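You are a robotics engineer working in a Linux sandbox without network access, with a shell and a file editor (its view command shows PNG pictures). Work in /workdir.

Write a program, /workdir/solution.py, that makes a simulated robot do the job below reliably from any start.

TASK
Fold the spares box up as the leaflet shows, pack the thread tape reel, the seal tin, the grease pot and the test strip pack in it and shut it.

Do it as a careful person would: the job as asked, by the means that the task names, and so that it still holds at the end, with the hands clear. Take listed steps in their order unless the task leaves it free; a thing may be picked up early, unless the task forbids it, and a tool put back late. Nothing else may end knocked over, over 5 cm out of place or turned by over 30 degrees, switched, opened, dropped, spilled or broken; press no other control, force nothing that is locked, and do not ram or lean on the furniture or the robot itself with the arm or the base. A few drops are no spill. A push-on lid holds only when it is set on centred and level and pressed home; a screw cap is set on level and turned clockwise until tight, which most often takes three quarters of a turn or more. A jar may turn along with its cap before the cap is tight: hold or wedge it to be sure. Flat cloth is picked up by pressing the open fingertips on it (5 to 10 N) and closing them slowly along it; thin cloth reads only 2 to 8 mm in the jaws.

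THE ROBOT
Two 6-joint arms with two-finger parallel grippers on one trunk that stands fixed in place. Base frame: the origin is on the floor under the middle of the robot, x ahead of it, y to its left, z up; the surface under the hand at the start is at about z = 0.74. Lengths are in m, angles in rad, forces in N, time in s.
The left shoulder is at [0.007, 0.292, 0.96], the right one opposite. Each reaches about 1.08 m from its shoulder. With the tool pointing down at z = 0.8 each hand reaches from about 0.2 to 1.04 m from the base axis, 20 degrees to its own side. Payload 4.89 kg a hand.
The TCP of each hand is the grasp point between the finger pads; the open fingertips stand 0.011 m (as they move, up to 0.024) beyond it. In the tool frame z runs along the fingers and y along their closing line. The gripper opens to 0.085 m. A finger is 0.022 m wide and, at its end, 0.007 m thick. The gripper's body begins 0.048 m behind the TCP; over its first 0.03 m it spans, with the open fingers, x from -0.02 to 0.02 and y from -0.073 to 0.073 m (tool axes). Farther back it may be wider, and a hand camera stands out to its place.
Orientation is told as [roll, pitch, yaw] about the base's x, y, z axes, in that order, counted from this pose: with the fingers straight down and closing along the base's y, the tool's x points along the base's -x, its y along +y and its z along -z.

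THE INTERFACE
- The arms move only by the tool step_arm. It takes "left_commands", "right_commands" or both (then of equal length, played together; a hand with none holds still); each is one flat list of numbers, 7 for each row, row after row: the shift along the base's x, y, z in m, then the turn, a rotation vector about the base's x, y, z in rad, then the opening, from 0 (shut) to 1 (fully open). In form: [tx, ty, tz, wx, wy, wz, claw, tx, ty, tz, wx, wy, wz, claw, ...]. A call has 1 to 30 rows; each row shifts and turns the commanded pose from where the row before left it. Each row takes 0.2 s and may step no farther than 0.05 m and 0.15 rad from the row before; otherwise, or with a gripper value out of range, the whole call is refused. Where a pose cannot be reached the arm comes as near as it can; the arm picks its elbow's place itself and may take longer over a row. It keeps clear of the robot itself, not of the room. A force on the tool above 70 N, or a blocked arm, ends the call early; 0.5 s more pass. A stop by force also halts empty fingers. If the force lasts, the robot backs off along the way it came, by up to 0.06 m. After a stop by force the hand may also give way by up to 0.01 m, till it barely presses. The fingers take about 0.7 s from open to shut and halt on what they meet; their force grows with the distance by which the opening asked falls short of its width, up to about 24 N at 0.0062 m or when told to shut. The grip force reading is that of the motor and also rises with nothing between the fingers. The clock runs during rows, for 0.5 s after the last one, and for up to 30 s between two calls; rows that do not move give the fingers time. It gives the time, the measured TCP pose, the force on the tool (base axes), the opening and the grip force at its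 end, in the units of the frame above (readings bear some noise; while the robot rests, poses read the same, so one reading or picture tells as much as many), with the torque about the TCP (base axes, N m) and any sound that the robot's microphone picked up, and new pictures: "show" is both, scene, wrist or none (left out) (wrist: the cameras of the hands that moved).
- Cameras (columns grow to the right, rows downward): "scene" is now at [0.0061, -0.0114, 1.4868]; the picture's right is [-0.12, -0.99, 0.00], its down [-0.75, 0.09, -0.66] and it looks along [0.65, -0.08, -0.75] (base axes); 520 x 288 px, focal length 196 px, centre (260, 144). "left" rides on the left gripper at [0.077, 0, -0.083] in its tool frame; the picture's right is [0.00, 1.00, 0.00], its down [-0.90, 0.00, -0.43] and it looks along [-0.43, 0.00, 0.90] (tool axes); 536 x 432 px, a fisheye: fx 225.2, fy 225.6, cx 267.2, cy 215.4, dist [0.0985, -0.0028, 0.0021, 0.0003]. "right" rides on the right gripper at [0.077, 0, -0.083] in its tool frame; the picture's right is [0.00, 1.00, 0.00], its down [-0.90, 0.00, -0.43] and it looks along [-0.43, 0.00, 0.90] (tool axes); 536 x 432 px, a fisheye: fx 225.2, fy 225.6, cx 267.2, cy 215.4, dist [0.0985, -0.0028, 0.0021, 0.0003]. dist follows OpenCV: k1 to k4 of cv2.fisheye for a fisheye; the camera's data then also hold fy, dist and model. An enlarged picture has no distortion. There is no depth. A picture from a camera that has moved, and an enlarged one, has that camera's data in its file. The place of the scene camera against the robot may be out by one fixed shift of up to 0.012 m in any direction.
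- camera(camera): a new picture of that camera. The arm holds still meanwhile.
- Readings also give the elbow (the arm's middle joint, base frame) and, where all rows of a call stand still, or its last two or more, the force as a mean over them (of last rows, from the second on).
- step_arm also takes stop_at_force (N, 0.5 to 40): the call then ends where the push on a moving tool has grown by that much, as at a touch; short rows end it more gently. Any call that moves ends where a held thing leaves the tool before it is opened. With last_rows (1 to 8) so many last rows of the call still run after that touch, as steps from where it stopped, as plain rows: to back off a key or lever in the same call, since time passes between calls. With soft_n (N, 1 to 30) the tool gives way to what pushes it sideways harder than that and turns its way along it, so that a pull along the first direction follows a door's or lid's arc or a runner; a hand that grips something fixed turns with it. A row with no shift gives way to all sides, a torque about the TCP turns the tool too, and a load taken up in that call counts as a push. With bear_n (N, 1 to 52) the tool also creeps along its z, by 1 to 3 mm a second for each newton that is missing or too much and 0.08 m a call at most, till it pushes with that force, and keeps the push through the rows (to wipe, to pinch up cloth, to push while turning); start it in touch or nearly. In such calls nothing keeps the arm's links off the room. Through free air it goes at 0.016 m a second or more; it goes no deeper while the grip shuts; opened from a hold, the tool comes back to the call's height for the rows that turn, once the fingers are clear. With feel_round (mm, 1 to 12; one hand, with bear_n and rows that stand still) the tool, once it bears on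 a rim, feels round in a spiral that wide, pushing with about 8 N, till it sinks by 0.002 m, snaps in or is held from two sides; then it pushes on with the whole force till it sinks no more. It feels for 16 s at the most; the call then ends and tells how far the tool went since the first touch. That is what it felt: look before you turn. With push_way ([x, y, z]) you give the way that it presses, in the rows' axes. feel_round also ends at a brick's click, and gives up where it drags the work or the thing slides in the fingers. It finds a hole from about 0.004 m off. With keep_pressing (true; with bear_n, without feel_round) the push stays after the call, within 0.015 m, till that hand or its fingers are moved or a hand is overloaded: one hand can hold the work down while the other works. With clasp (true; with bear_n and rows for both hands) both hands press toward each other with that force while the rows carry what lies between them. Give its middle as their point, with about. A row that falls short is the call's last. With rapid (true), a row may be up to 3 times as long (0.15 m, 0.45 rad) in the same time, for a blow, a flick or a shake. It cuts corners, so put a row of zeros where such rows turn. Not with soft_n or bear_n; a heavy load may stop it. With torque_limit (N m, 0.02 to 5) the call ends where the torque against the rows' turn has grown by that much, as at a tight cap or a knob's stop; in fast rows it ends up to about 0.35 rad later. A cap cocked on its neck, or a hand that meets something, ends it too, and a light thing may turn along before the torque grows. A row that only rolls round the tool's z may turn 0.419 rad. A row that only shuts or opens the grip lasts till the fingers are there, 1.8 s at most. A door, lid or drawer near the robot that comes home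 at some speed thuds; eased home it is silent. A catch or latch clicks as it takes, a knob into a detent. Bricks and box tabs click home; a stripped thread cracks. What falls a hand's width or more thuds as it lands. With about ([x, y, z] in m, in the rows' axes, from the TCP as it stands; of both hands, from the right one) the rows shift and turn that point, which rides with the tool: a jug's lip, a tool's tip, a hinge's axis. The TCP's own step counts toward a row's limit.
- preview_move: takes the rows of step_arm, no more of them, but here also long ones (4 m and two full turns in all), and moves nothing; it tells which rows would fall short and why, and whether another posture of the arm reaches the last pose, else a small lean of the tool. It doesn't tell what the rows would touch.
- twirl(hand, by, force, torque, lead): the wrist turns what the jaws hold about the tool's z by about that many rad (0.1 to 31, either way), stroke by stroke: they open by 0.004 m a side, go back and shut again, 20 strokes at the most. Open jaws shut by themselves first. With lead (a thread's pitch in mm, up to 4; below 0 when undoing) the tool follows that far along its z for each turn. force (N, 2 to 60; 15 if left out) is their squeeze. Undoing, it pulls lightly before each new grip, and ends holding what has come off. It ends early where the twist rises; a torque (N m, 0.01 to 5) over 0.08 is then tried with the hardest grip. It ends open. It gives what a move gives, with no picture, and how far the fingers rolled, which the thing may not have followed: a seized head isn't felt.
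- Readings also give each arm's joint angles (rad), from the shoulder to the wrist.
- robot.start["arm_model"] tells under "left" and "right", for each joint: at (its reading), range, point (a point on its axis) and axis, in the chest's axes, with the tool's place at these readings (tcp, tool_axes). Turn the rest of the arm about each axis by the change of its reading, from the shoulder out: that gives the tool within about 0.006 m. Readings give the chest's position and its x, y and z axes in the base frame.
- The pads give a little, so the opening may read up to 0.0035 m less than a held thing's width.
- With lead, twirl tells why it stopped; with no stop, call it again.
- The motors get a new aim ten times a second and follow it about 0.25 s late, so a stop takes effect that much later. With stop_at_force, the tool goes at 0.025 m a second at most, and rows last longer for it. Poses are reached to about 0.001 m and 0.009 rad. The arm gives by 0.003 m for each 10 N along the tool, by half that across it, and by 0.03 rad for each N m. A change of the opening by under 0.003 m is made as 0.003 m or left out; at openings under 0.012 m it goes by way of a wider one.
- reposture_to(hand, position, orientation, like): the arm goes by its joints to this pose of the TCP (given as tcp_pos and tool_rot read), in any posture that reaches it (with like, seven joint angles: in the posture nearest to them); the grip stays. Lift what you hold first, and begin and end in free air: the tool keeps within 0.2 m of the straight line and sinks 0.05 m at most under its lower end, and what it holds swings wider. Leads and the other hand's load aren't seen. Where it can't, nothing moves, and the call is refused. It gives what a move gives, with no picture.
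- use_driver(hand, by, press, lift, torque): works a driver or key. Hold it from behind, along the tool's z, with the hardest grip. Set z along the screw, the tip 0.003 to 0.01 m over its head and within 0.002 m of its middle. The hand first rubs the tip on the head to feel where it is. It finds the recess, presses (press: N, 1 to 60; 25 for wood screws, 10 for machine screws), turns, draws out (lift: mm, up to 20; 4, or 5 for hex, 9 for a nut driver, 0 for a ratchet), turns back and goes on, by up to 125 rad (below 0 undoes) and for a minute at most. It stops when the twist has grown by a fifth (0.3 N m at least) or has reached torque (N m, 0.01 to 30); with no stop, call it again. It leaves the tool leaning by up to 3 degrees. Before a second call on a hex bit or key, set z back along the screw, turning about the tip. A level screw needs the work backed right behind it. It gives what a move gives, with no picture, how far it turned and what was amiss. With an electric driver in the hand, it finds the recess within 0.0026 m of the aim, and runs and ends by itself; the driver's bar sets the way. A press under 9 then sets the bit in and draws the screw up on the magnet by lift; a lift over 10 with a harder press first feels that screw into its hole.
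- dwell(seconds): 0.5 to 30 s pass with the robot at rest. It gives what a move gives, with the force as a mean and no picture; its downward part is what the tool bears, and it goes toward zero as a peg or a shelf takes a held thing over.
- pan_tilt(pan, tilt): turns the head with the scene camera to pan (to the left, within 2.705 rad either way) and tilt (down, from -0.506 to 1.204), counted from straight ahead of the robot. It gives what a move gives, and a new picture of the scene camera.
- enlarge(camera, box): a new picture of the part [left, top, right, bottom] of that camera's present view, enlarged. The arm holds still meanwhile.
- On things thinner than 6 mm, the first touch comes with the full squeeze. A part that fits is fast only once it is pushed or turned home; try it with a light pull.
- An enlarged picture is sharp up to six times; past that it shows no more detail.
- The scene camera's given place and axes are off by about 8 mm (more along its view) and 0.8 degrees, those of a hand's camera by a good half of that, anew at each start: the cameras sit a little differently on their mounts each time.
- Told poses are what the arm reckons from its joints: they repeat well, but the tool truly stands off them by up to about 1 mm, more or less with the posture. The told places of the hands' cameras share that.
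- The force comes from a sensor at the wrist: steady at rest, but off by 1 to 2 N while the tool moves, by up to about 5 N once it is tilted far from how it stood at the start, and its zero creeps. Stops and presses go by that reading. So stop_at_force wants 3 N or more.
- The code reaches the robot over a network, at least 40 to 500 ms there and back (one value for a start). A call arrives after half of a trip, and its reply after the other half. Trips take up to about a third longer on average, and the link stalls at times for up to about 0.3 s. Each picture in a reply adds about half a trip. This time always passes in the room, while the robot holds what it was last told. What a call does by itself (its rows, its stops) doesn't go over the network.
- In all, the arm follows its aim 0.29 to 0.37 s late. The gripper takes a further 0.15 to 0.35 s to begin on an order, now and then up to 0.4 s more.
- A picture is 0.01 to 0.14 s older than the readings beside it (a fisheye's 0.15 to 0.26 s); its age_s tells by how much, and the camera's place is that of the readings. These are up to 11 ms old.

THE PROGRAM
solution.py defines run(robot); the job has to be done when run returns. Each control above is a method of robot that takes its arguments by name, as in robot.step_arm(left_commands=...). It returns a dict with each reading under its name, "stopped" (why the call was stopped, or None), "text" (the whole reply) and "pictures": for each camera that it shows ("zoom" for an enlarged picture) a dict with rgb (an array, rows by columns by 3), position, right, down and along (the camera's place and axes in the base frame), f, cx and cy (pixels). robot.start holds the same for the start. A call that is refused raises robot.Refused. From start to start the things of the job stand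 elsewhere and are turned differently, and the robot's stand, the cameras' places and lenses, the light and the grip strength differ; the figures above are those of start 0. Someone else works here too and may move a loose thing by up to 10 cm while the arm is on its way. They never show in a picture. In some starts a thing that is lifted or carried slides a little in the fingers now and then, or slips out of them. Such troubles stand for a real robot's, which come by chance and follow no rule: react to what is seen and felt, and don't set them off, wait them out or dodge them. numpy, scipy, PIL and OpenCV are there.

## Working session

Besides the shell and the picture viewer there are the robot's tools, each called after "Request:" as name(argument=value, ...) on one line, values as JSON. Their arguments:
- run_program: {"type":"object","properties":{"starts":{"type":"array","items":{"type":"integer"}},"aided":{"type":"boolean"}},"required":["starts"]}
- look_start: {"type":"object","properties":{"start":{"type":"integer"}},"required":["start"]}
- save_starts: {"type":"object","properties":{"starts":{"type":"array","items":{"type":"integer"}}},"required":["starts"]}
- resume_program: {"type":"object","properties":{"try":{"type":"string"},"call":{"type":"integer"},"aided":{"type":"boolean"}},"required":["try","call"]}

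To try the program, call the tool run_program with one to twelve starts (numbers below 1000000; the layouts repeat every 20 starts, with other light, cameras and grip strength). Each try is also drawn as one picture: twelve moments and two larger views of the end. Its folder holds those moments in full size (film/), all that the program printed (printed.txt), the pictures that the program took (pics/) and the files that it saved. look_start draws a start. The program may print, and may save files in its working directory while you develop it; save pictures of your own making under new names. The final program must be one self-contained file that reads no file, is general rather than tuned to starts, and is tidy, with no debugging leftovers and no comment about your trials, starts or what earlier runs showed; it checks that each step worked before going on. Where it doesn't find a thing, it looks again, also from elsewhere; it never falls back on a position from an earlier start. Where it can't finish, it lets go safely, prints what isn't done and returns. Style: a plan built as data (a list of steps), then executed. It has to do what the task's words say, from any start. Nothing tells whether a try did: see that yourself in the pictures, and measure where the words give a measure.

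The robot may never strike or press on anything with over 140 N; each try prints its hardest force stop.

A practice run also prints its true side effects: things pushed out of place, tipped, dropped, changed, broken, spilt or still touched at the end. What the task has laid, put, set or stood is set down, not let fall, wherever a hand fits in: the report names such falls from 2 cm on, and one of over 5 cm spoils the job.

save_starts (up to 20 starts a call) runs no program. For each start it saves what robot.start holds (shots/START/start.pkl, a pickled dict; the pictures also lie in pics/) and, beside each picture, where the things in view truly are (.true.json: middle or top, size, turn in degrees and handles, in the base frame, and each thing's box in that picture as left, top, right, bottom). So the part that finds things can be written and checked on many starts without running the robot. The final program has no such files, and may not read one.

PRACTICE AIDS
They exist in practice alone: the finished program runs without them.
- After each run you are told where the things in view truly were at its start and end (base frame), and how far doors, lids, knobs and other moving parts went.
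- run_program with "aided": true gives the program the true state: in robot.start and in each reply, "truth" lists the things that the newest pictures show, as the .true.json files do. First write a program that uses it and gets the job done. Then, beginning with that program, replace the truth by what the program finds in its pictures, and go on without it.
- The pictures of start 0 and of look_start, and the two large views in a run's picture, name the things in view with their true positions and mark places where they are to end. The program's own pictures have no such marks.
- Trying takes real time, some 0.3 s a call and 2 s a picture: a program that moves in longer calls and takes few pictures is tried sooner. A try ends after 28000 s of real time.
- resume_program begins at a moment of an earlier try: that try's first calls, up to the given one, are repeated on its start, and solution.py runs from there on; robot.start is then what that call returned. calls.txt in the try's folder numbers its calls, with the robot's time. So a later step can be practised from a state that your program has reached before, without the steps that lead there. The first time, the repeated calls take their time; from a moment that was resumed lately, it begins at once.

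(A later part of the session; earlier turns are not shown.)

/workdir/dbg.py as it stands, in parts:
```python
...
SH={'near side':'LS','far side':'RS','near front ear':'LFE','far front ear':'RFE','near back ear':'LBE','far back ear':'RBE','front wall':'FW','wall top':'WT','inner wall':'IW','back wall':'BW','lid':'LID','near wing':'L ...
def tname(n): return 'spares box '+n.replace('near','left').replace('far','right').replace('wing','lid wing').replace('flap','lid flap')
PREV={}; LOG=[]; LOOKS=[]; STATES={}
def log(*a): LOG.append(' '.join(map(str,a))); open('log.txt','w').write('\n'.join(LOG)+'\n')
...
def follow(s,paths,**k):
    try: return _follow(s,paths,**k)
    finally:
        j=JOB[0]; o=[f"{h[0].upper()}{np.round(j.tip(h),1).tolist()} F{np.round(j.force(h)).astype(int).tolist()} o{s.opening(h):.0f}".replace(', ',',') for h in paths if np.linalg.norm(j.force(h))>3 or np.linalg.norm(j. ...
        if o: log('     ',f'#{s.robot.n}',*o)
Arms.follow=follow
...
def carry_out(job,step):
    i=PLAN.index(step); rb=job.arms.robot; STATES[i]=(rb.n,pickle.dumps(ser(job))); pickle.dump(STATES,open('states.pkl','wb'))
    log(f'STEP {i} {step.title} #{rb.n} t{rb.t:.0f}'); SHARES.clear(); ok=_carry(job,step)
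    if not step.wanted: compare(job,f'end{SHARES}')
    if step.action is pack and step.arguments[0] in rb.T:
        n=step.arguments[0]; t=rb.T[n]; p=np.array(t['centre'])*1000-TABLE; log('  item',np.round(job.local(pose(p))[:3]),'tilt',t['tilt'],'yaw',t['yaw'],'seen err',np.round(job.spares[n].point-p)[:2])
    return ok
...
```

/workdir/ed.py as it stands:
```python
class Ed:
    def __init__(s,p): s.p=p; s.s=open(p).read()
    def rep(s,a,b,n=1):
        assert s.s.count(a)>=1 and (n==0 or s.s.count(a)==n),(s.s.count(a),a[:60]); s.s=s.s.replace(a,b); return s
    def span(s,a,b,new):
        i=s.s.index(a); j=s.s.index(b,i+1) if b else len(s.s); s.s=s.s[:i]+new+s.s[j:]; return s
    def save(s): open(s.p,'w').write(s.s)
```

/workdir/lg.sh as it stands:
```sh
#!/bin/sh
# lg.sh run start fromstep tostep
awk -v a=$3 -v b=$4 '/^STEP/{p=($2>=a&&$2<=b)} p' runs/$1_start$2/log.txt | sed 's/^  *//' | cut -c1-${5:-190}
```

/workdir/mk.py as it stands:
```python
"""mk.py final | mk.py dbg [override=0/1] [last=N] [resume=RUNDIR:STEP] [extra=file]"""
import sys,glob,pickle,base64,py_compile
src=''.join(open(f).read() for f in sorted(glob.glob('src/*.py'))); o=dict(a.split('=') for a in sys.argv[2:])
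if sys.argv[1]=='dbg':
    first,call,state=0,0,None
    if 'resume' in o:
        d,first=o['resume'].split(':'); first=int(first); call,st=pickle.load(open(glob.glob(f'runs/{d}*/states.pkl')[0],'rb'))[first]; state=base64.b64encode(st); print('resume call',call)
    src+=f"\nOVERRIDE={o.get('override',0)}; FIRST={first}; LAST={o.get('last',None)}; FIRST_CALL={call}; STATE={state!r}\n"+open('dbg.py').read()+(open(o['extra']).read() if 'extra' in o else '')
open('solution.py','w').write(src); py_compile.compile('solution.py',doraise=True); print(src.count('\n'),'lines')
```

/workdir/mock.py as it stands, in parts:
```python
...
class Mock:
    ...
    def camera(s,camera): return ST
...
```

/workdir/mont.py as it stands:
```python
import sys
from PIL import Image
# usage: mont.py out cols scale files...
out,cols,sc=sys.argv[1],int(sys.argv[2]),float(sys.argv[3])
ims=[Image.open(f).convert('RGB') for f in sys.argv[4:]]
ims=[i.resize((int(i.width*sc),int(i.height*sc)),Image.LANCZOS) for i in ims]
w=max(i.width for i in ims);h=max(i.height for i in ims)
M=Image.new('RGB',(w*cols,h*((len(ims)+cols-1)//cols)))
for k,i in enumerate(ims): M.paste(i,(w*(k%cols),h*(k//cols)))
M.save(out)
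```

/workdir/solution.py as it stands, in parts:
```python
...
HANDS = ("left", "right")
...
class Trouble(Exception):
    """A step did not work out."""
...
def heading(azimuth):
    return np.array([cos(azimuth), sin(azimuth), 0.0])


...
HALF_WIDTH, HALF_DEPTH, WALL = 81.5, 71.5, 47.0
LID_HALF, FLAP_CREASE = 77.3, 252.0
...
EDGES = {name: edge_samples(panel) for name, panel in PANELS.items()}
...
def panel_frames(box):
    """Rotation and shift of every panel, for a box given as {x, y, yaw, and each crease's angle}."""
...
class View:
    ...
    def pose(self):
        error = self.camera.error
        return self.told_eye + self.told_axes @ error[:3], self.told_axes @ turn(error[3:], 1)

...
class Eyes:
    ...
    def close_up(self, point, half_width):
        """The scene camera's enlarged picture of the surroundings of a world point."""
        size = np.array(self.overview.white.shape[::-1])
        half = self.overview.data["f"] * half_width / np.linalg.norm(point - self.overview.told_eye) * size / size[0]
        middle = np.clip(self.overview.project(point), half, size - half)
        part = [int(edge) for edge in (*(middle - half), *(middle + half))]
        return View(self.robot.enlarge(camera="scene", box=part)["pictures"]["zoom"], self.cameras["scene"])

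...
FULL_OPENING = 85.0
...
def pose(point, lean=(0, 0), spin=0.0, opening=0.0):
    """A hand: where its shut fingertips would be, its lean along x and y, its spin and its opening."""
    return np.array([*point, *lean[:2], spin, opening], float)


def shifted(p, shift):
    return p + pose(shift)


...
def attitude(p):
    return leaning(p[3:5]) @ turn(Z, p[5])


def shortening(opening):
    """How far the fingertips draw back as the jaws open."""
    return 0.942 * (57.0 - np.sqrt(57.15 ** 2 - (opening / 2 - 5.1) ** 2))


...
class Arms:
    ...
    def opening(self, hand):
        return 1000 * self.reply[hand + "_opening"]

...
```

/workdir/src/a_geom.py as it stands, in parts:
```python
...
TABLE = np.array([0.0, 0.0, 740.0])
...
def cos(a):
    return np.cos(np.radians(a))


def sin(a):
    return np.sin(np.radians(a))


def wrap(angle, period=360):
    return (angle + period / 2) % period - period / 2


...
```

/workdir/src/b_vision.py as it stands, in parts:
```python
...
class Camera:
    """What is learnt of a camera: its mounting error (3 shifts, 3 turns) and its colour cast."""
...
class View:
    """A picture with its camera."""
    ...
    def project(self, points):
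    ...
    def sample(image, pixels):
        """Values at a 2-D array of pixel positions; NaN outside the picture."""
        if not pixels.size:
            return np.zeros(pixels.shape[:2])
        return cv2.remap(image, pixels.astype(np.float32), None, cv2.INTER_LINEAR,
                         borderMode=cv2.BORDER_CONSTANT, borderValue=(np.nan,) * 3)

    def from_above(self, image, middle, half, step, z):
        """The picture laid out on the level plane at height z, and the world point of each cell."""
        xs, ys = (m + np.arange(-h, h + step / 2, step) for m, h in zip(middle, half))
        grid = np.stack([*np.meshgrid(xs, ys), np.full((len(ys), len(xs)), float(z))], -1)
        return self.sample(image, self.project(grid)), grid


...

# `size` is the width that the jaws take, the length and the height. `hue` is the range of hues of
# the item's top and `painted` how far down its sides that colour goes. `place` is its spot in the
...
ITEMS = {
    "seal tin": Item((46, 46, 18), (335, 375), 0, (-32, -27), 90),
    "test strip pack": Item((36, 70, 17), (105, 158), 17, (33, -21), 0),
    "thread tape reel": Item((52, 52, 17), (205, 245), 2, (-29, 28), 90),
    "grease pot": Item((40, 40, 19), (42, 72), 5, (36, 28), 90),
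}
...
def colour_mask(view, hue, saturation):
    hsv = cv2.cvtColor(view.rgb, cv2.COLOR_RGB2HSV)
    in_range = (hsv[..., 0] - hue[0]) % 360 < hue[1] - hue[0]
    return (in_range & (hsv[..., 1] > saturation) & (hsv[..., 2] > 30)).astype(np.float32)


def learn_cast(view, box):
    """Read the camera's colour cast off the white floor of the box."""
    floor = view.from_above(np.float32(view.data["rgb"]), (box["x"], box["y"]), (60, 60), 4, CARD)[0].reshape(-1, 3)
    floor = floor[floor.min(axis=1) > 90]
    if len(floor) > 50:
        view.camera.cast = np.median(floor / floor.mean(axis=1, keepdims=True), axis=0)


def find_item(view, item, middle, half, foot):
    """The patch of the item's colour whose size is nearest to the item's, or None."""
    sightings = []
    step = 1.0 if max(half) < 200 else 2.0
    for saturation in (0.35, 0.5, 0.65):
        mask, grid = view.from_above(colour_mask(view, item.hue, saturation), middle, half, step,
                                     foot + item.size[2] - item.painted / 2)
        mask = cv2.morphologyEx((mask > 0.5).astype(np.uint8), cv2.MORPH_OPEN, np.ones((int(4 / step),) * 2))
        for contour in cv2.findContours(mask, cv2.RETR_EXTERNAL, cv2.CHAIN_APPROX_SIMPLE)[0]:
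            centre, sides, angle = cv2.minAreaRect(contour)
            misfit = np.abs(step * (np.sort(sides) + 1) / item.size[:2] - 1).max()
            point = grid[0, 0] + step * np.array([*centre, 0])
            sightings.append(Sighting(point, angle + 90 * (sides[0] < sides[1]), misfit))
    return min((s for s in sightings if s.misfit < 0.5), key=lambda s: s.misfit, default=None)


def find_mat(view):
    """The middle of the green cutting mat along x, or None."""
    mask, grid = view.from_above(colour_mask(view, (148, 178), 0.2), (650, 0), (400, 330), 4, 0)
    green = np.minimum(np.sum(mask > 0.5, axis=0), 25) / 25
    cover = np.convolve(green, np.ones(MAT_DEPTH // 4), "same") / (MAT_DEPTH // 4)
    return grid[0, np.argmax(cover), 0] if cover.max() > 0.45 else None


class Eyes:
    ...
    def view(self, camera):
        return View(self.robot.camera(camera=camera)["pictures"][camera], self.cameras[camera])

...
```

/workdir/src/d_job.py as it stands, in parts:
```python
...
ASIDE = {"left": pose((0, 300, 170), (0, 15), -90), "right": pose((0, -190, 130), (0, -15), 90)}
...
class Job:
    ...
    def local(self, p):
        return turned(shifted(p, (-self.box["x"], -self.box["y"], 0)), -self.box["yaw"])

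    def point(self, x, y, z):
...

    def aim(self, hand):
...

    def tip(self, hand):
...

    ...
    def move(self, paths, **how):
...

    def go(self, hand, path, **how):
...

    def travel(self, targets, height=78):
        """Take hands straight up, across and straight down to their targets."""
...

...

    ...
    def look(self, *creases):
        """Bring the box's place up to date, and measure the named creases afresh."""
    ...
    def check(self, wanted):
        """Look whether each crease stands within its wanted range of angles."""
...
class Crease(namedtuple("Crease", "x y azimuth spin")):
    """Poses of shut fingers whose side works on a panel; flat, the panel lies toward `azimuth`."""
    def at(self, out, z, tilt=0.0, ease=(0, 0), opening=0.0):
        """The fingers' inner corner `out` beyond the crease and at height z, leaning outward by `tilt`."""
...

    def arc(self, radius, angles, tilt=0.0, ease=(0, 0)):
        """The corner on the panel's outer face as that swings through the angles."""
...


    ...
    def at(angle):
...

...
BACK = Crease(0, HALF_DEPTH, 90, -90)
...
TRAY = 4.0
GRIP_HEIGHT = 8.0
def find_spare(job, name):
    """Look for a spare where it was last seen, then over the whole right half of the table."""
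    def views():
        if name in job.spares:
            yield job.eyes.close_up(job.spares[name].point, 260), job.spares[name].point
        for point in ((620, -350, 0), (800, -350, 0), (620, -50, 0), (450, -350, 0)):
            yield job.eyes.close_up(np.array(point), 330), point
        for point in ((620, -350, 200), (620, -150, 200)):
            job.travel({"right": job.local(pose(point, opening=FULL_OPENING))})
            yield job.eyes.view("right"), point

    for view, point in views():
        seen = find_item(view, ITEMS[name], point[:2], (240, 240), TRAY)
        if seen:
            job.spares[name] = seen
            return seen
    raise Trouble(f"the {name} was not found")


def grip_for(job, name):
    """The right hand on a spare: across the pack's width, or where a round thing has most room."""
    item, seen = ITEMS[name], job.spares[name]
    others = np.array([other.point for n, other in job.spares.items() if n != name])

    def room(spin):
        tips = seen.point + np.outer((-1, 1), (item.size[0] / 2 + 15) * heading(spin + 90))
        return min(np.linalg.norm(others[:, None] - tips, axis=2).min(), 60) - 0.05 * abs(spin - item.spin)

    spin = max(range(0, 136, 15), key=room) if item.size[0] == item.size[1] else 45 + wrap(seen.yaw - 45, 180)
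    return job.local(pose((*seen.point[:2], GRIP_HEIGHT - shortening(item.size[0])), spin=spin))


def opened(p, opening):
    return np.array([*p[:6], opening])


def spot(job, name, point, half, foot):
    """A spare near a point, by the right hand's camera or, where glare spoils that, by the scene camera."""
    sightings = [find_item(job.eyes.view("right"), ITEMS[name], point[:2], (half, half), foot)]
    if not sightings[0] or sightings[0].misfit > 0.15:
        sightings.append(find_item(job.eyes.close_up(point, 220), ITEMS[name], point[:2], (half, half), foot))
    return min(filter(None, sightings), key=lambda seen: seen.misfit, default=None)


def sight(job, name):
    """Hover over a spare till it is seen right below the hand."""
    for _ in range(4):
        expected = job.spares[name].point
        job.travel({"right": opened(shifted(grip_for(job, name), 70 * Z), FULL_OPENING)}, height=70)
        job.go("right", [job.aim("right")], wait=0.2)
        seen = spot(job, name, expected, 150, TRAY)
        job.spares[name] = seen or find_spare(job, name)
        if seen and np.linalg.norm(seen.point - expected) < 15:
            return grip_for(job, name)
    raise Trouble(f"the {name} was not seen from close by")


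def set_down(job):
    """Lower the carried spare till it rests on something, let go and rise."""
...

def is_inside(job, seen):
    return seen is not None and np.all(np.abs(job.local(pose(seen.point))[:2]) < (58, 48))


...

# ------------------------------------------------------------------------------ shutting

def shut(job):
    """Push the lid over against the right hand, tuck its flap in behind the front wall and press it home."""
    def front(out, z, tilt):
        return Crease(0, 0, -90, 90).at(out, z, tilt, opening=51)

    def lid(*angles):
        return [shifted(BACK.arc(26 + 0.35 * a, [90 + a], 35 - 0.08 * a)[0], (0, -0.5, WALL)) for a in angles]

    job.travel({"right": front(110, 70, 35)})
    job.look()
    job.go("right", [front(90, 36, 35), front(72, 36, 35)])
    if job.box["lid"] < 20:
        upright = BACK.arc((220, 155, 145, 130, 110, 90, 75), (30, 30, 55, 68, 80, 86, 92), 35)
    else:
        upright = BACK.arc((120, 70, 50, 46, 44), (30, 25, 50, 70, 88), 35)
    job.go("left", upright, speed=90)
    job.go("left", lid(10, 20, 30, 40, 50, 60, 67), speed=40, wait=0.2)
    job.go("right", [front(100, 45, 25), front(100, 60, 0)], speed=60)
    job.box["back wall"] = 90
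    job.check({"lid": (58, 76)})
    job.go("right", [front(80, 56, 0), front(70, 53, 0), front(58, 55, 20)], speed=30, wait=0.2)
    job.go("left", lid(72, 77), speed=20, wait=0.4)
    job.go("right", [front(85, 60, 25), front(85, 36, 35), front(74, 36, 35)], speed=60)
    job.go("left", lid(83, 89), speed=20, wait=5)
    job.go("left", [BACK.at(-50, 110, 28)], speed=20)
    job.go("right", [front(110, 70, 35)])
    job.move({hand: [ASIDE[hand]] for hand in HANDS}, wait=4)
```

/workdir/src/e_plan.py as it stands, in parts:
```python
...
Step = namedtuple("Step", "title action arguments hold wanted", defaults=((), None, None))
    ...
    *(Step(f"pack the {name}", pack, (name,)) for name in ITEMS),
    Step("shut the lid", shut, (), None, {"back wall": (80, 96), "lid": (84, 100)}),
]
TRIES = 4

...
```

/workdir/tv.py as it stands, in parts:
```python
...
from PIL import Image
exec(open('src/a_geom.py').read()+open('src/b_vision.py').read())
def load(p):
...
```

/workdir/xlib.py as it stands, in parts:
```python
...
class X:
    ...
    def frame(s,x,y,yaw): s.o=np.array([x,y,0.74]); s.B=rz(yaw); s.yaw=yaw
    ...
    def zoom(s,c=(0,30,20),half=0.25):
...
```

View /workdir/v/a.png

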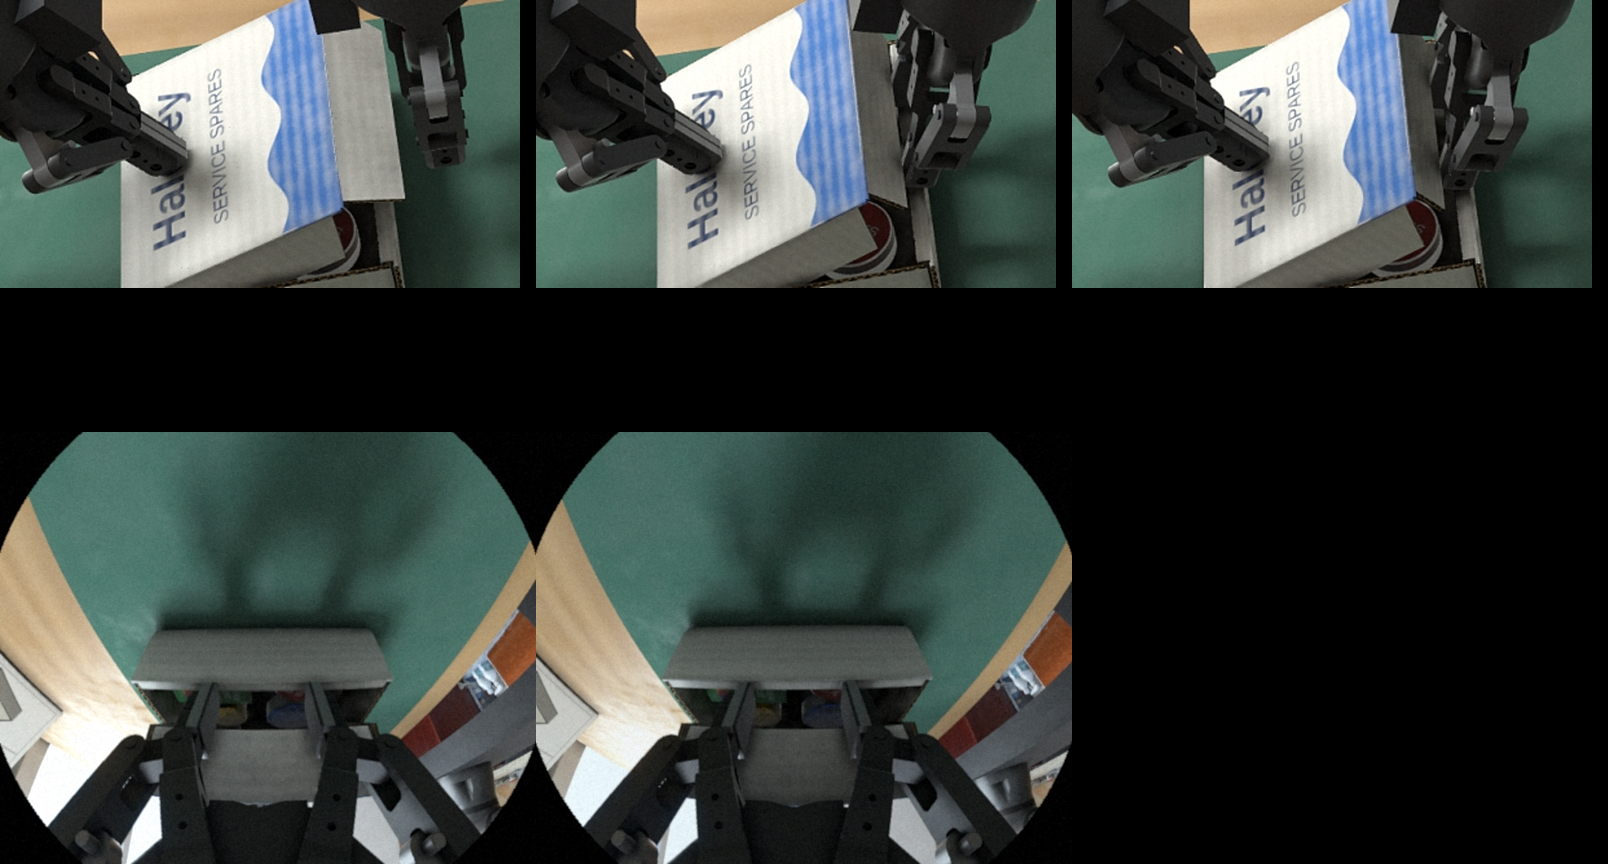

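```bash
cd /workdir; for s in 5 14 17 1 2 3; do echo == $s; grep item runs/046_start$s/log.txt | tr -s ' ' | tr '\n' '|'; echo; done; cat > t6.py <<'E'
import sys,os
exec(open('tv.py').read())
def truth(s):
    T={}
    for f in glob.glob(f'shots/{s%20}/pics/*true.json'):
        t=json.load(open(f)); T.update({x['name']:x for x in (t if isinstance(t,list) else t['things'])})
    return T
def hovers(d):
    S=pickle.load(open(d+'/states.pkl','rb')); st=pickle.loads(S[16][1]); T=truth(int(d.split('start')[1])); out={}
    C=Camera(); C.error=st['errors']['right']; C.cast=st['casts']['right']
    for f in sorted(glob.glob(d+'/pics/*right.png'))[10:]:
        c=json.load(open(f[:-3]+'json')); A=np.array([c[k] for k in('right','down','along')]); x=-.9*A[1]-.43*A[2]; z=-.43*A[1]+.9*A[2]
        tcp=np.array(c['position'])*1000-TABLE-77*x+83*z
        for n in ITEMS:
            p=np.array(T[n]['centre'])*1000-TABLE
            if np.linalg.norm((tcp-p)[:2])<30 and z[2]<-.98: out.setdefault((n,tcp[2]>85),(View(load(f),C),p if tcp[2]>85 else tcp,T[n]['yaw'],f))
    return out
if __name__=='__main__':
    print({n:{tuple(truth(s)[n]['size']) for s in range(20) if n in truth(s)} for n in ITEMS})
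    for d in sorted(glob.glob('runs/046*'))+['runs/042_start0']:
        o=d[5:]
        for (n,up),(v,p,yaw,f) in hovers(d).items():
            if up: s=find_item(v,ITEMS[n],p[:2],(150,150),4); o+=f' | {n[-4:]} '+(f'{np.round(s.point-p)[:2]} m{s.misfit:.2f}'+(f' a{wrap(s.yaw-yaw+90,180):.0f}' if 'pack' in n else '') if s else 'none')
        print(o)
E
python3 t6.py
```

```text
== 5
 item [-33. -32. 12.] tilt 0 yaw 21.0 seen err [-1. -0.]| item [ 29. -21. 11.] tilt 0 yaw -88.0 seen err [18. 1.]| item [-30. 30. 11.] tilt 0 yaw 11.0 seen err [-1. 0.]| item [35. 30. 12.] tilt 0 yaw 8.0 seen err [-1. 1.]|
== 14
 item [-32. -30. 12.] tilt 0 yaw 58.0 seen err [-1. -0.]| item [ 46. -19. 11.] tilt 0 yaw 90.0 seen err [-5. 2.]| item [-30. 30. 11.] tilt 0 yaw 58.0 seen err [-1. 0.]| item [36. 24. 12.] tilt 0 yaw 56.0 seen err [-0. 1.]|
== 17
 item [-33. -27. 12.] tilt 0 yaw -132.0 seen err [-1. 2.]| item [ 21. -20. 21.] tilt 16 yaw -87.0 seen err [20. 1.]| item [-28. 27. 11.] tilt 0 yaw -132.0 seen err [-2. 1.]| item [36. 27. 12.] tilt 0 yaw -132.0 seen err [1. 0.]|
== 1
 item [-32. -30. 12.] tilt 0 yaw -32.0 seen err [-2. -1.]| item [ 29. -22. 11.] tilt 0 yaw -88.0 seen err [17. 1.]| item [-29. 29. 11.] tilt 0 yaw -31.0 seen err [-2. 2.]| item [37. 25. 12.] tilt 0 yaw -32.0 seen err [-1. -0.]|
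== 2
 item [-33. -30. 12.] tilt 0 yaw 81.0 seen err [-1. -1.]| item [ 39. -19. 11.] tilt 0 yaw 87.0 seen err [ 2. -0.]| item [-30. 25. 11.] tilt 0 yaw 75.0 seen err [-3. 0.]| item [35. 26. 12.] tilt 0 yaw 86.0 seen err [-0. -0.]|
== 3
 item [-32. -29. 12.] tilt 0 yaw 179.0 seen err [-2. 0.]| item [ 41. -21. 11.] tilt 0 yaw 90.0 seen err [-7. 0.]| item [-29. 25. 11.] tilt 0 yaw 176.0 seen err [-2. 1.]| item [36. 24. 12.] tilt 0 yaw 179.0 seen err [1. 1.]|
{'seal tin': {(0.046, 0.046, 0.018)}, 'test strip pack': {(0.036, 0.07, 0.017)}, 'thread tape reel': {(0.052, 0.052, 0.017)}, 'grease pot': {(0.04, 0.04, 0.019)}}
046_start1 |  tin none | pack none | reel [-3. -0.] m0.13 |  pot [-5. -2.] m0.34
046_start14 |  tin none | pack [-6.  5.] m0.17 a-1 | reel [-2. -2.] m0.14 |  pot [-2. -6.] m0.33
046_start17 |  tin [-6. -0.] m0.31 | pack [10. -9.] m0.22 a0 | reel [-6.  0.] m0.23 |  pot [-5. -1.] m0.27
046_start2 |  tin none | pack [-6.  0.] m0.17 a1 | reel [-2. -8.] m0.29 |  pot [-3. -2.] m0.16
046_start3 |  tin none | pack [ -1. -10.] m0.23 a1 | reel [-1.  0.] m0.06 |  pot [0. 0.] m0.02
046_start5 |  tin none | pack none | reel [-4. -1.] m0.14 |  pot [-3.  0.] m0.18
042_start0 |  tin [-6. -1.] m0.29 | pack [15.  2.] m0.23 a-1 | reel [-2. -1.] m0.08 |  pot [-7. -3.] m0.38
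```

```bash
cd /workdir && cat > t7.py <<'E'
exec(open('t6.py').read().split("if __name__")[0])
rows=[]
for d in ('046_start1','046_start17','046_start2'):
    H=hovers('runs/'+d); row=[]
    for k in [(n,u) for u in (True,False) for n in ITEMS]:
        v,p,yaw,f=H[k]; z=22 if k[1] else p[2]-24+15
        im=np.nan_to_num(v.from_above(v.rgb,p[:2],(50,50),.6,z)[0]).astype(np.uint8); m=v.from_above(colour_mask(v,ITEMS[k[0]].hue,.35),p[:2],(50,50),.6,z)[0]>.5
        cv2.drawContours(im,cv2.findContours(m.astype(np.uint8),cv2.RETR_EXTERNAL,1)[0],-1,(255,0,255),1); row.append(im)
    rows.append(np.hstack(row)); print([H[n,True][3][-13:-10] for n in ITEMS],v.camera.cast,v.camera.error.round(1))
Image.fromarray(np.vstack(rows)).save('v/a.png')
E
python3 t7.py
```

```text
['311', '330', '349', '366'] [0.9596421 1.0080919 1.0311155] [-2.8  0.2  9.9  0.4  0.5 -0.2]
['300', '319', '338', '357'] [0.9861362 1.0118608 1.0022571] [ 5.  -2.4  5.2  0.2 -0.   0.5]
['311', '331', '350', '368'] [1. 1. 1.] [ 2.6  0.9 -4.5  0.3 -0.3 -0.2]
```

View /workdir/v/a.png

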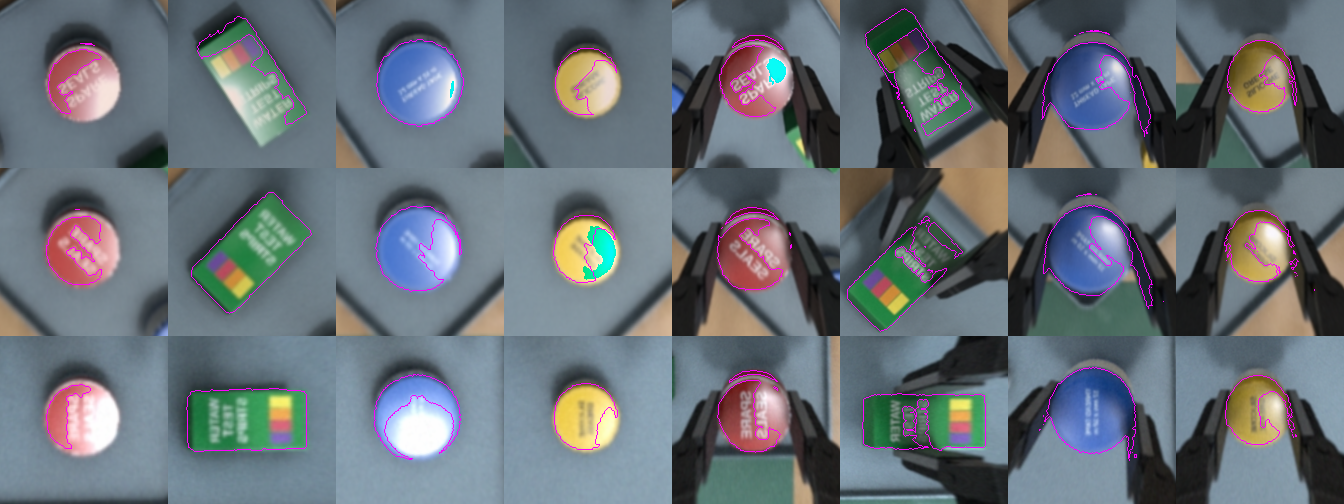

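```bash
cd /workdir && python3 - <<'E'
from ed import Ed
e=Ed('src/b_vision.py')
e.span('# `size` is the width','def learn_cast','''# `size` is the width that the jaws take, the length and the height, and `squeeze` how far under
# that width they are told to shut. `hue` is the range of hues of the item's top. `place` is its
# spot in the box and `spin` the hand's spin as it is set down there.
Item = namedtuple("Item", "size squeeze hue place spin")
ITEMS = {
    "seal tin": Item((46, 46, 18), 5, (335, 375), (-32, -27), 90),
    "test strip pack": Item((36, 70, 17), 3, (105, 158), (33, -21), 0),
    "thread tape reel": Item((52, 52, 17), 4, (205, 245), (-29, 28), 90),
    "grease pot": Item((40, 40, 19), 4, (42, 72), (35, 28), 90),
}
Sighting = namedtuple("Sighting", "point yaw score")
MAT_DEPTH = 345


def colour_mask(view, hue, saturation):
    hsv = cv2.cvtColor(view.rgb, cv2.COLOR_RGB2HSV)
    in_range = ((hsv[..., 0] - hue[0]) % 360 < hue[1] - hue[0]) & (hsv[..., 2] > 30)
    return np.float32(in_range * np.clip(0.5 + (hsv[..., 1] - saturation) / 0.3, 0, 1))


''')
e.span('def find_item','def find_mat','''def edge_field(image):
    """Each cell's edge as a vector at twice its angle, so that either contrast counts alike."""
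    gradient = cv2.Sobel(image, -1, 1, 0) + 1j * cv2.Sobel(image, -1, 0, 1)
    field = np.nan_to_num(np.sum(gradient ** 2, axis=2)) / (np.nansum(np.abs(gradient) ** 2, axis=2) + 90 ** 2)
    return np.float32(np.dstack([field.real, field.imag]))


def top_shape(item, yaw, step):
    """The item's top, turned by the yaw, as the distance of each cell from its outline."""
    width, length = item.size[:2]
    cells = int((0.55 * length + 9) / step)
    y, x = step * np.mgrid[-cells:cells + 1, -cells:cells + 1]
    if width == length:
        return np.hypot(x, y) - width / 2
    return np.maximum(abs(x * cos(yaw) + y * sin(yaw)) - length / 2, abs(y * cos(yaw) - x * sin(yaw)) - width / 2)


def find_item(view, item, middle, half, foot):
    """Where the outline and the colour of the item's top fit the picture best, or None."""
    step, z = 1.0 if half < 200 else 2.0, foot + item.size[2]
    image, grid = view.from_above(view.rgb, middle[:2], (half + 50,) * 2, step, z)
    edges = edge_field(image)
    paint = np.nan_to_num(view.sample(colour_mask(view, item.hue, 0.42), view.project(grid)))
    sightings = []
    for yaw in range(0, 180, 3) if item.size[0] != item.size[1] else [0]:
        distance = top_shape(item, yaw, step)
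        outline = edge_field(np.float32(np.dstack([100 * np.clip(distance / step, -0.5, 0.5)] * 3)))
        inside, around = distance < 0, (distance > 3) & (distance < 9)
        shape = cv2.matchTemplate(edges, outline / np.linalg.norm(outline, axis=2).sum(), cv2.TM_CCORR)
        colour = cv2.matchTemplate(paint, np.float32(inside / inside.sum() - around / around.sum()), cv2.TM_CCORR)
        _, score, _, (col, row) = cv2.minMaxLoc((shape + 0.5 * colour) * (colour > 0.1))
        sightings.append(Sighting(grid[row + len(distance) // 2, col + len(distance) // 2], yaw, score))
    return max((seen for seen in sightings if seen.score > 0.5), key=lambda seen: seen.score, default=None)


''').save()
E
cat > t7.py <<'E'
exec(open('t6.py').read().split("if __name__")[0])
def S(n,s,p,yaw): return f'|'+(f'{(s.point-p)[0]:.0f},{(s.point-p)[1]:.0f} {s.score:.2f}'+(f' a{wrap(s.yaw-yaw+90,180):.0f}' if 'pack' in n else '') if s else 'none')
t=time.time()
for d in sorted(glob.glob('runs/046*'))+['runs/042_start0']:
    o=d[5:]+' '; H=hovers(d)
    for up in (1,0):
        for n in ITEMS: v,p,yaw,f=H[n,up]; o+=S(n,find_item(v,ITEMS[n],p,110 if up else 25,4 if up else 32),p,yaw)
        o+='  '
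    print(o)
print(time.time()-t)
for d in sorted(glob.glob('runs/046*'))+['runs/042_start0','runs/041_start9']:
    T=truth(int(d.split('start')[1])); v=View(load(sorted(glob.glob(d+'/pics/*zoom.png'))[1]),Camera())
    print(d[5:],*[S(n,find_item(v,ITEMS[n],(620,-350),240,4),np.array(T[n]['centre'])*1000,T[n]['yaw']) for n in ITEMS],end=' false:')
    v=View(load(sorted(glob.glob(d+'/pics/*zoom.png'))[0]),Camera()); print([round(s.score,2) for n in ITEMS for s in [find_item(v,ITEMS[n],(620,120),240,4)] if s])
E
python3 t7.py
```

```text
046_start1 |0,0 0.89|1,0 0.74 a1|0,0 0.92|0,0 1.03  |0,-4 0.83|-2,-4 0.56 a1|0,0 0.84|1,-6 0.90  
046_start14 |0,0 0.90|0,1 0.89 a1|0,-1 0.88|-1,0 1.01  |0,-4 0.80|10,-6 0.63 a-2|0,0 0.75|0,-7 0.85  
046_start17 |-1,-1 0.94|-1,1 0.92 a0|-1,-1 0.93|-1,-1 1.11  |-3,-3 0.80|-11,13 0.72 a3|-1,-2 0.87|-1,-3 0.86  
046_start2 |-1,-1 0.92|-1,0 0.89 a1|-2,-2 0.84|-1,-1 1.18  |-1,-6 0.78|3,3 0.70 a1|1,-6 0.87|-1,-6 0.89  
046_start3 |0,0 0.87|-1,-1 0.70 a1|0,-1 1.00|0,-1 1.25  |-1,-3 0.80|-3,6 0.56 a1|-1,-4 0.90|-1,-6 0.80  
046_start5 |none|-1,-2 0.72 a1|-1,-1 0.84|-1,-1 1.20  |-3,-6 0.74|-3,-2 0.52 a-2|-3,-1 0.72|-1,1 0.85  
042_start0 |-2,0 0.89|-1,1 0.77 a-1|-2,-1 0.81|-1,-1 0.98  |-1,-1 0.67|-18,0 0.68 a2|-1,1 0.80|-2,2 0.78  
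5.566659927368164
046_start1 |-6,0 1.03 |-4,-1 0.75 a-2 |-5,1 1.15 |-5,0 1.32 false:[]
046_start14 |-30,16 1.13 |-34,19 0.84 a4 |-29,18 1.16 |-28,17 1.31 false:[]
046_start17 |4,-13 1.12 |4,-15 0.80 a0 |5,-12 1.21 |6,-13 1.28 false:[]
046_start2 |-2,6 1.04 |1,6 0.78 a1 |-2,7 1.14 |0,7 1.27 false:[]
046_start3 |15,-5 1.09 |17,-7 0.75 a1 |16,-5 1.18 |16,-5 1.27 false:[]
046_start5 |5,-20 0.87 |7,-19 0.65 a1 |8,-20 1.14 |7,-19 1.28 false:[]
042_start0 |-7,6 1.08 |-6,7 0.78 a-1 |-7,7 1.11 |-6,6 1.30 false:[]
041_start9 |23,-10 1.02 |21,-7 0.86 a0 |21,-9 1.17 |19,-7 1.27 false:[]
```

```bash
cd /workdir && python3 - <<'E'
from ed import Ed
e=Ed('src/d_job.py')
e.rep('point[:2], (240, 240), TRAY)','point, 240, TRAY)')
e.span('def grip_for','def opened','''def in_box(job, point):
    """A world point's x and y in the box's frame."""
    return job.local(pose(point))[:2]


def grip_for(job, name):
    """The right hand on a spare: across the pack's width, or where a round thing has most room."""
    item, seen = ITEMS[name], job.spares[name]
    middle = in_box(job, seen.point)
    others = [in_box(job, other.point) for other in job.spares.values() if other is not seen]
    obstacles = np.vstack([others, 1.15 * EDGES["floor"][0][:, :2]])

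    def room(spin):
        tips = middle + np.outer((-1, 1), (item.size[0] / 2 + 15) * heading(spin + 90)[:2])
        return min(np.linalg.norm(obstacles[:, None] - tips, axis=2).min(), 60) - 0.05 * abs(spin - item.spin)

    is_round = item.size[0] == item.size[1]
    spin = max(range(0, 136, 15), key=room) if is_round else 45 + wrap(seen.yaw - job.box["yaw"] - 45, 180)
    return pose((*middle, GRIP_HEIGHT - shortening(item.size[0])), spin=spin)


''')
e.span('def spot(job','def sight','''def spot(job, name, point, half):
    """A spare near a point, by the right hand's camera or, where glare spoils that, by the scene camera."""
    return (find_item(job.eyes.view("right"), ITEMS[name], point, half, TRAY)
            or find_item(job.eyes.close_up(point, 220), ITEMS[name], point, half, TRAY))


''')
e.rep('spot(job, name, expected, 150, TRAY)','spot(job, name, expected, 110)')
e.span('def is_inside','# ------------------------------------------------------------------------------ shutting','''def lies_in_place(job, name, within):
    return np.abs(in_box(job, job.spares[name].point) - ITEMS[name].place).max() < within


def pack(job, name):
    """Take a spare, carry it low over the front wall and set it down on the box's floor."""
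    item = ITEMS[name]
    width = item.size[0]

    def carry(path, **how):
        job.go("right", [opened(p, width - item.squeeze) for p in path], **how)
        gripped = job.arms.opening("right") > width - item.squeeze + 0.8
        job.carried = name if gripped else None
        if not gripped:
            raise Trouble(f"the {name} is not in the hand")

    grip = sight(job, name)
    if lies_in_place(job, name, 6):
        return
    wide = width + (22 if np.linalg.norm(grip[:2]) > 100 else 10)
    job.go("right", [opened(shifted(grip, 60 * Z), wide)], wait=0.6)
    job.go("right", [opened(shifted(grip, 25 * Z), wide)])
    if job.go("right", [opened(grip, wide)], speed=25, stop_at_force=6) and job.tip("right")[2] > grip[2] + 6:
        raise Trouble(f"the fingers came down on something by the {name}")
    carry([grip], wait=1.0)
    carry([shifted(grip, (28 if wide > width + 10 else 60) * Z)], speed=80)
    job.look()
    above = pose((*item.place, grip[2] + 60), spin=item.spin)
    before = shifted(above, (-HALF_DEPTH - 60 - above[1]) * Y)
    carry([before if grip[1] < before[1] else shifted(grip, 60 * Z), above], speed=150, wait=0.4)
    in_hand = find_item(job.eyes.view("right"), item, job.point(*above[:3]), 20, TRAY + 60)
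    if in_hand:
        above[:2] -= in_box(job, in_hand.point) - item.place
    carry([above, shifted(above, -36 * Z)], speed=100)
    set_down(job)
    job.go("right", [opened(job.aim("right"), FULL_OPENING)], wait=0.8)
    job.spares[name] = spot(job, name, job.point(0, 0, 0), 70) or job.spares[name]
    if not lies_in_place(job, name, 6):
        raise Trouble(f"the {name} is not seen at its place in the box")


def count_spares(job):
    """Look into the box once more, and pack again whatever is missing or in the way of the lid."""
    for name in ITEMS:
        job.travel({"right": pose((0, -20, 80), spin=90, opening=FULL_OPENING)})
        job.spares[name] = spot(job, name, job.point(0, 0, 0), 70) or find_spare(job, name)
        if not lies_in_place(job, name, 9):
            pack(job, name)


''')
e.span('def shut(job):',None,'''def front_fingers(out, z, tilt):
    """The right hand's two fingers side by side, their inner corners `out` before the box's middle."""
    p = Crease(0, 0, -90, 90).at(out, z, tilt, opening=51)
    return shifted(p, -shortening(51) * attitude(p)[:, 2])


def on_lid(angle, radius):
    return shifted(BACK.arc(radius, [90 + angle], 35 - 0.08 * angle)[0], (0, -0.5, WALL))


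def shut(job):
    """Push the lid over against the right hand, tuck its flap in behind the front wall and press it home."""
    def on_flap(lid, flap, gap=0.0):
        state = {**job.box, "x": 0, "y": 0, "yaw": 0, "back wall": 91, "lid": lid, "flap": flap}
        rot, shift = panel_frames(state)["flap"]
        _, y, z = rot @ (0, FLAP_CREASE + 24, -gap) + shift
        return front_fingers(-y, z, 8)

    job.travel({"right": front_fingers(110, 70, 35)})
    job.look()
    job.go("right", [front_fingers(90, 39, 35), front_fingers(74, 39, 35)])
    if job.box["lid"] < 20:
        upright = BACK.arc((220, 155, 145, 130, 110, 90, 75), (30, 30, 55, 68, 80, 86, 92), 35)
    else:
        upright = BACK.arc((120, 70, 50, 46, 44), (30, 25, 50, 70, 88), 35)
    job.go("left", upright, speed=90)
    job.go("left", [on_lid(a, 26 + 0.35 * a) for a in (10, 20, 30, 40, 50, 60, 66)], speed=40, wait=0.2)
    job.go("right", [front_fingers(105, 48, 25), front_fingers(110, 80, 8)], speed=60)
    job.box["back wall"] = 91
    job.check({"lid": (58, 74)})
    lid = np.clip(job.box["lid"], 64, 69)
    drift = job.aim("left") - on_lid(lid, 49)
    job.go("right", [on_flap(lid, 62, 14), *(on_flap(lid, a) for a in (62, 75, 90, 108))], speed=30, wait=0.4)
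    job.move({"left": [on_lid(a, 49) + drift for a in (71, 76, 79)],
              "right": [on_flap(71, 107), on_flap(76, 103)]}, speed=15, wait=0.4)
    job.go("right", [front_fingers(66, 58, 8), front_fingers(87, 62, 25),
                     front_fingers(87, 39, 35), front_fingers(74, 39, 35)], speed=50)
    job.go("left", [on_lid(83, 51) + drift, on_lid(90, 53) + drift], speed=10, wait=5)
    job.go("left", [BACK.at(-50, 110, 28)], speed=20)
    job.go("right", [front_fingers(110, 70, 35)])
    job.move({hand: [ASIDE[hand]] for hand in HANDS}, wait=4)
''').save()
Ed('src/e_plan.py').rep('''    Step("shut the lid"''','''    Step("count the spares", count_spares),
    Step("shut the lid"''').save()
e=Ed('dbg.py')
e.rep(''' o{s.opening(h):.0f}".replace''',''' o{s.opening(h):.1f}"+(f"g{s.reply[h+'_grip_force']:.0f}" if s.opening(h)>3 else '')).replace''').rep('o=[f"{h[0]','o=[(f"{h[0]').rep("s.aim(h)[6])>2]","s.aim(h)[6])>.7]")
e.rep('''        if o: log(''','''        if WATCH and s.robot.T:
            T=s.robot.T; b=in_box(j,np.array(T['spares box']['centre'])*1000); o.append(f"box{b[0]:.0f},{b[1]:.0f}"); o+=[f"{SH[n]}={T[tname(n)]['now']:.0f}" for n in WATCH if s.robot.seen.get(tname(n))==s.robot.n]
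        if o: log(''').rep('PREV={};','PREV={}; WATCH=[];').rep("SHARES.clear(); ok=","SHARES.clear(); WATCH[:]=('back wall','lid','flap')*(step.action is shut); ok=").save()
Ed('mk.py').rep("print('resume call',call)","print('resume call',call); first=int(o.get('first',first))").save()
E
python3 mk.py dbg resume=046_start14:20 first=21; sed -i 's/^TRIES = 4/TRIES = 1/' solution.py
```

```text
resume call 351
1193 lines
```

Request:
resume_program(try="046_start14", call=351, aided=true)

```text
start 14: the program ran to its end; ended at 562 s after 34 calls; force stops 0; side effects: none; picture: runs/048_start14/film.png
truly, at the start (base frame, m): spares box middle [0.516, 0.036, 0.741], turned -43.0 degrees; thread tape reel middle [0.609, -0.39, 0.752], turned 59.0 degrees; spares box inside top [0.518, 0.037, 0.743], turned -43.0 degrees; seal tin middle [0.658, -0.308, 0.753], turned 59.0 degrees; grease pot middle [0.524, -0.339, 0.753], turned 59.0 degrees; test strip pack middle [0.568, -0.255, 0.752], turned 59.0 degrees; goods tray middle [0.575, -0.311, 0.745], turned 59.0 degrees; spares box back wall middle [0.581, 0.105, 0.741], turned to -0.0 degrees (shut 90.0, open 0.0); spares box left back ear middle [0.504, 0.176, 0.741], turned to 0.0 degrees (shut 90.0, open 0.0); spares box left side middle [0.439, 0.107, 0.741], turned to -0.0 degrees (shut 90.0, open 0.0); spares box right back ear middle [0.658, 0.034, 0.741], turned to 0.0 degrees (shut 90.0, open 0.0); spares box lid middle [0.642, 0.171, 0.741], turned to 0.0 degrees (shut 90.0, open 0.0); spares box right side middle [0.593, -0.036, 0.741], turned to -0.0 degrees (shut 90.0, open 0.0); spares box left lid wing middle [0.575, 0.238, 0.741], turned to 0.0 degrees (shut 90.0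, open 0.0); spares box front wall middle [0.452, -0.034, 0.741], turned to -0.0 degrees (shut 90.0, open 0.0); spares box right lid wing middle [0.714, 0.109, 0.741], turned to 0.0 degrees (shut 90.0, open 0.0)
truly, at the end (base frame, m): spares box middle [0.547, 0.09, 0.741], turned 0.0 degrees; seal tin middle [0.515, 0.061, 0.752], turned 59.0 degrees; spares box wall top middle [0.548, 0.021, 0.788], turned to 91.8 degrees (shut 90.0, open 0.0); spares box lid flap middle [0.548, 0.031, 0.798], turned to 92.1 degrees (shut 90.0, open 0.0); spares box front wall middle [0.548, 0.018, 0.765], turned to 89.4 degrees (shut 90.0, open 0.0); spares box lid middle [0.547, 0.1, 0.803], turned to 81.4 degrees (shut 90.0, open 0.0); spares box right lid wing middle [0.623, 0.093, 0.786], turned to 93.8 degrees (shut 90.0, open 0.0); spares box left lid wing middle [0.471, 0.092, 0.786], turned to 92.8 degrees (shut 90.0, open 0.0); spares box right side middle [0.629, 0.091, 0.765], turned to 89.4 degrees (shut 90.0, open 0.0); spares box left side middle [0.466, 0.089, 0.765], turned to 89.5 degrees (shut 90.0, open 0.0); goods tray middle [0.575, -0.311, 0.745], turned 59.0 degrees; red tea towel middle [0.736, 0.525, 0.762], its own corners [[0.777, 0.507, 0.741], [0.831, 0.438, 0.784], [0.676, 0.501, 0.741], [0.737, 0.642, 0.741]], 21% lying open; spares box back wall middle [0.547, 0.163, 0.765], turned to 86.1 degrees (shut 90.0, open 0.0); box leaflet middle [0.961, -0.031, 0.873], turned -89.0 degrees
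truly, parts that move: spares box back wall turns from 90 (shut) to 0 (open) degrees: -0 at the start, -0 to 91.3 on the way, 86.1 at the end; spares box left back ear turns from 90 (shut) to 0 (open) degrees: 0 at the start, 0 to 108.2 on the way, 89.3 at the end; spares box left side turns from 90 (shut) to 0 (open) degrees: -0 at the start, -0 to 89.6 on the way, 89.5 at the end; spares box right back ear turns from 90 (shut) to 0 (open) degrees: 0 at the start, 0 to 94.1 on the way, 94.1 at the end; spares box lid turns from 90 (shut) to 0 (open) degrees: 0 at the start, 0 to 81.4 on the way, 81.4 at the end; spares box right side turns from 90 (shut) to 0 (open) degrees: -0 at the start, -0 to 89.5 on the way, 89.4 at the end; spares box left lid wing turns from 90 (shut) to 0 (open) degrees: 0 at the start, 0 to 92.8 on the way, 92.8 at the end; spares box front wall turns from 90 (shut) to 0 (open) degrees: -0 at the start, -0 to 90.5 on the way, 89.4 at the end
shut the lid: the lid stands at 100 degrees
FAILED shut the lid
```

```bash
cd /workdir && ./lg.sh 048 14 21 21
```

```text
STEP 21 shut the lid #352 t0
#353 box0,-2 LID=0 FL=61
look[0.48, 0.5] #356 at 547 91 0 err -0.3 1.3 0.3 LS=90 RS=90 LFE=90(86) RFE~83 LBE~90 RBE~93 FW=89 WT=92(86) IW=87 BW~38 LW=93 RW=94 FL=61
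#357 box-1,-1 LID=0 FL=61
#358 box-1,-0 BW=90 LID=4
#359 L[0.2,36.7,65.2] F[-1,2,4] o0.0 box0,-2 BW=91 LID=66 FL=61
#360 box0,-2 BW=91 LID=65 FL=61
look[0.39, 0.48] #363 at 547 90 0 err -0.3 0.6 0.3 LBE=94(90) BW=91 LID=65
#364 R[-0.2,-66.8,73.0] F[-1,-3,1] o51.7g0 box0,-1 BW=90 LID=66 FL=105
#365 L[0.8,35.1,59.3] F[-2,5,16] o0.0 R[-0.4,-72.1,48.9] F[0,-3,-2] o51.2g0 box0,-2 BW=91 LID=79 FL=102
#366 box0,-2 BW=91 LID=81 FL=96
#368 L[1.7,32.4,57.9] F[-5,12,35] o0.0 box1,-3 BW=91 LID=81 FL=98
#369 box0,-1 BW=86 LID=81 FL=92
#370 box0,-1 BW=86 LID=81 FL=92
#371 box0,-1 LID=81 FL=92
look[0.22, 0.33, 0.32, 0.22, 0.33] #375 at 547 90 0 err 0.3 3.1 0.7 LBE~90 BW=86 LID=81(100) FL=92(62)
#376 box-0,-3 BW=86 LID=81 FL=92
#377 box-0,-3 BW=86 LID=81 FL=92
#378 box-0,-3 BW=86 LID=81 FL=92
#379 box-0,-3 BW=86 LID=81 FL=92
#380 box-0,-3 BW=86 LID=81 FL=92
#381 box-0,-3 LID=81 FL=92
look[0.22, 0.31, 0.18, 0.1, 0.13] #385 at 547 90 0 err 0.1 4.2 0.4 LID=81(100) FL=92(62)
```

```bash
cd /workdir; python3 mont.py v/a.png 6 0.5 $(ls runs/048_start14/pics/*.png | tail -4 | head -3) $(ls runs/042_start0/pics/*.png | tail -3) $(for s in 5 17 1 2 3; do ls runs/046_start$s/pics/*left.png | tail -1; done) $(ls runs/046_start3/pics/*right.png | tail -1)
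```

```text
(no output)
```

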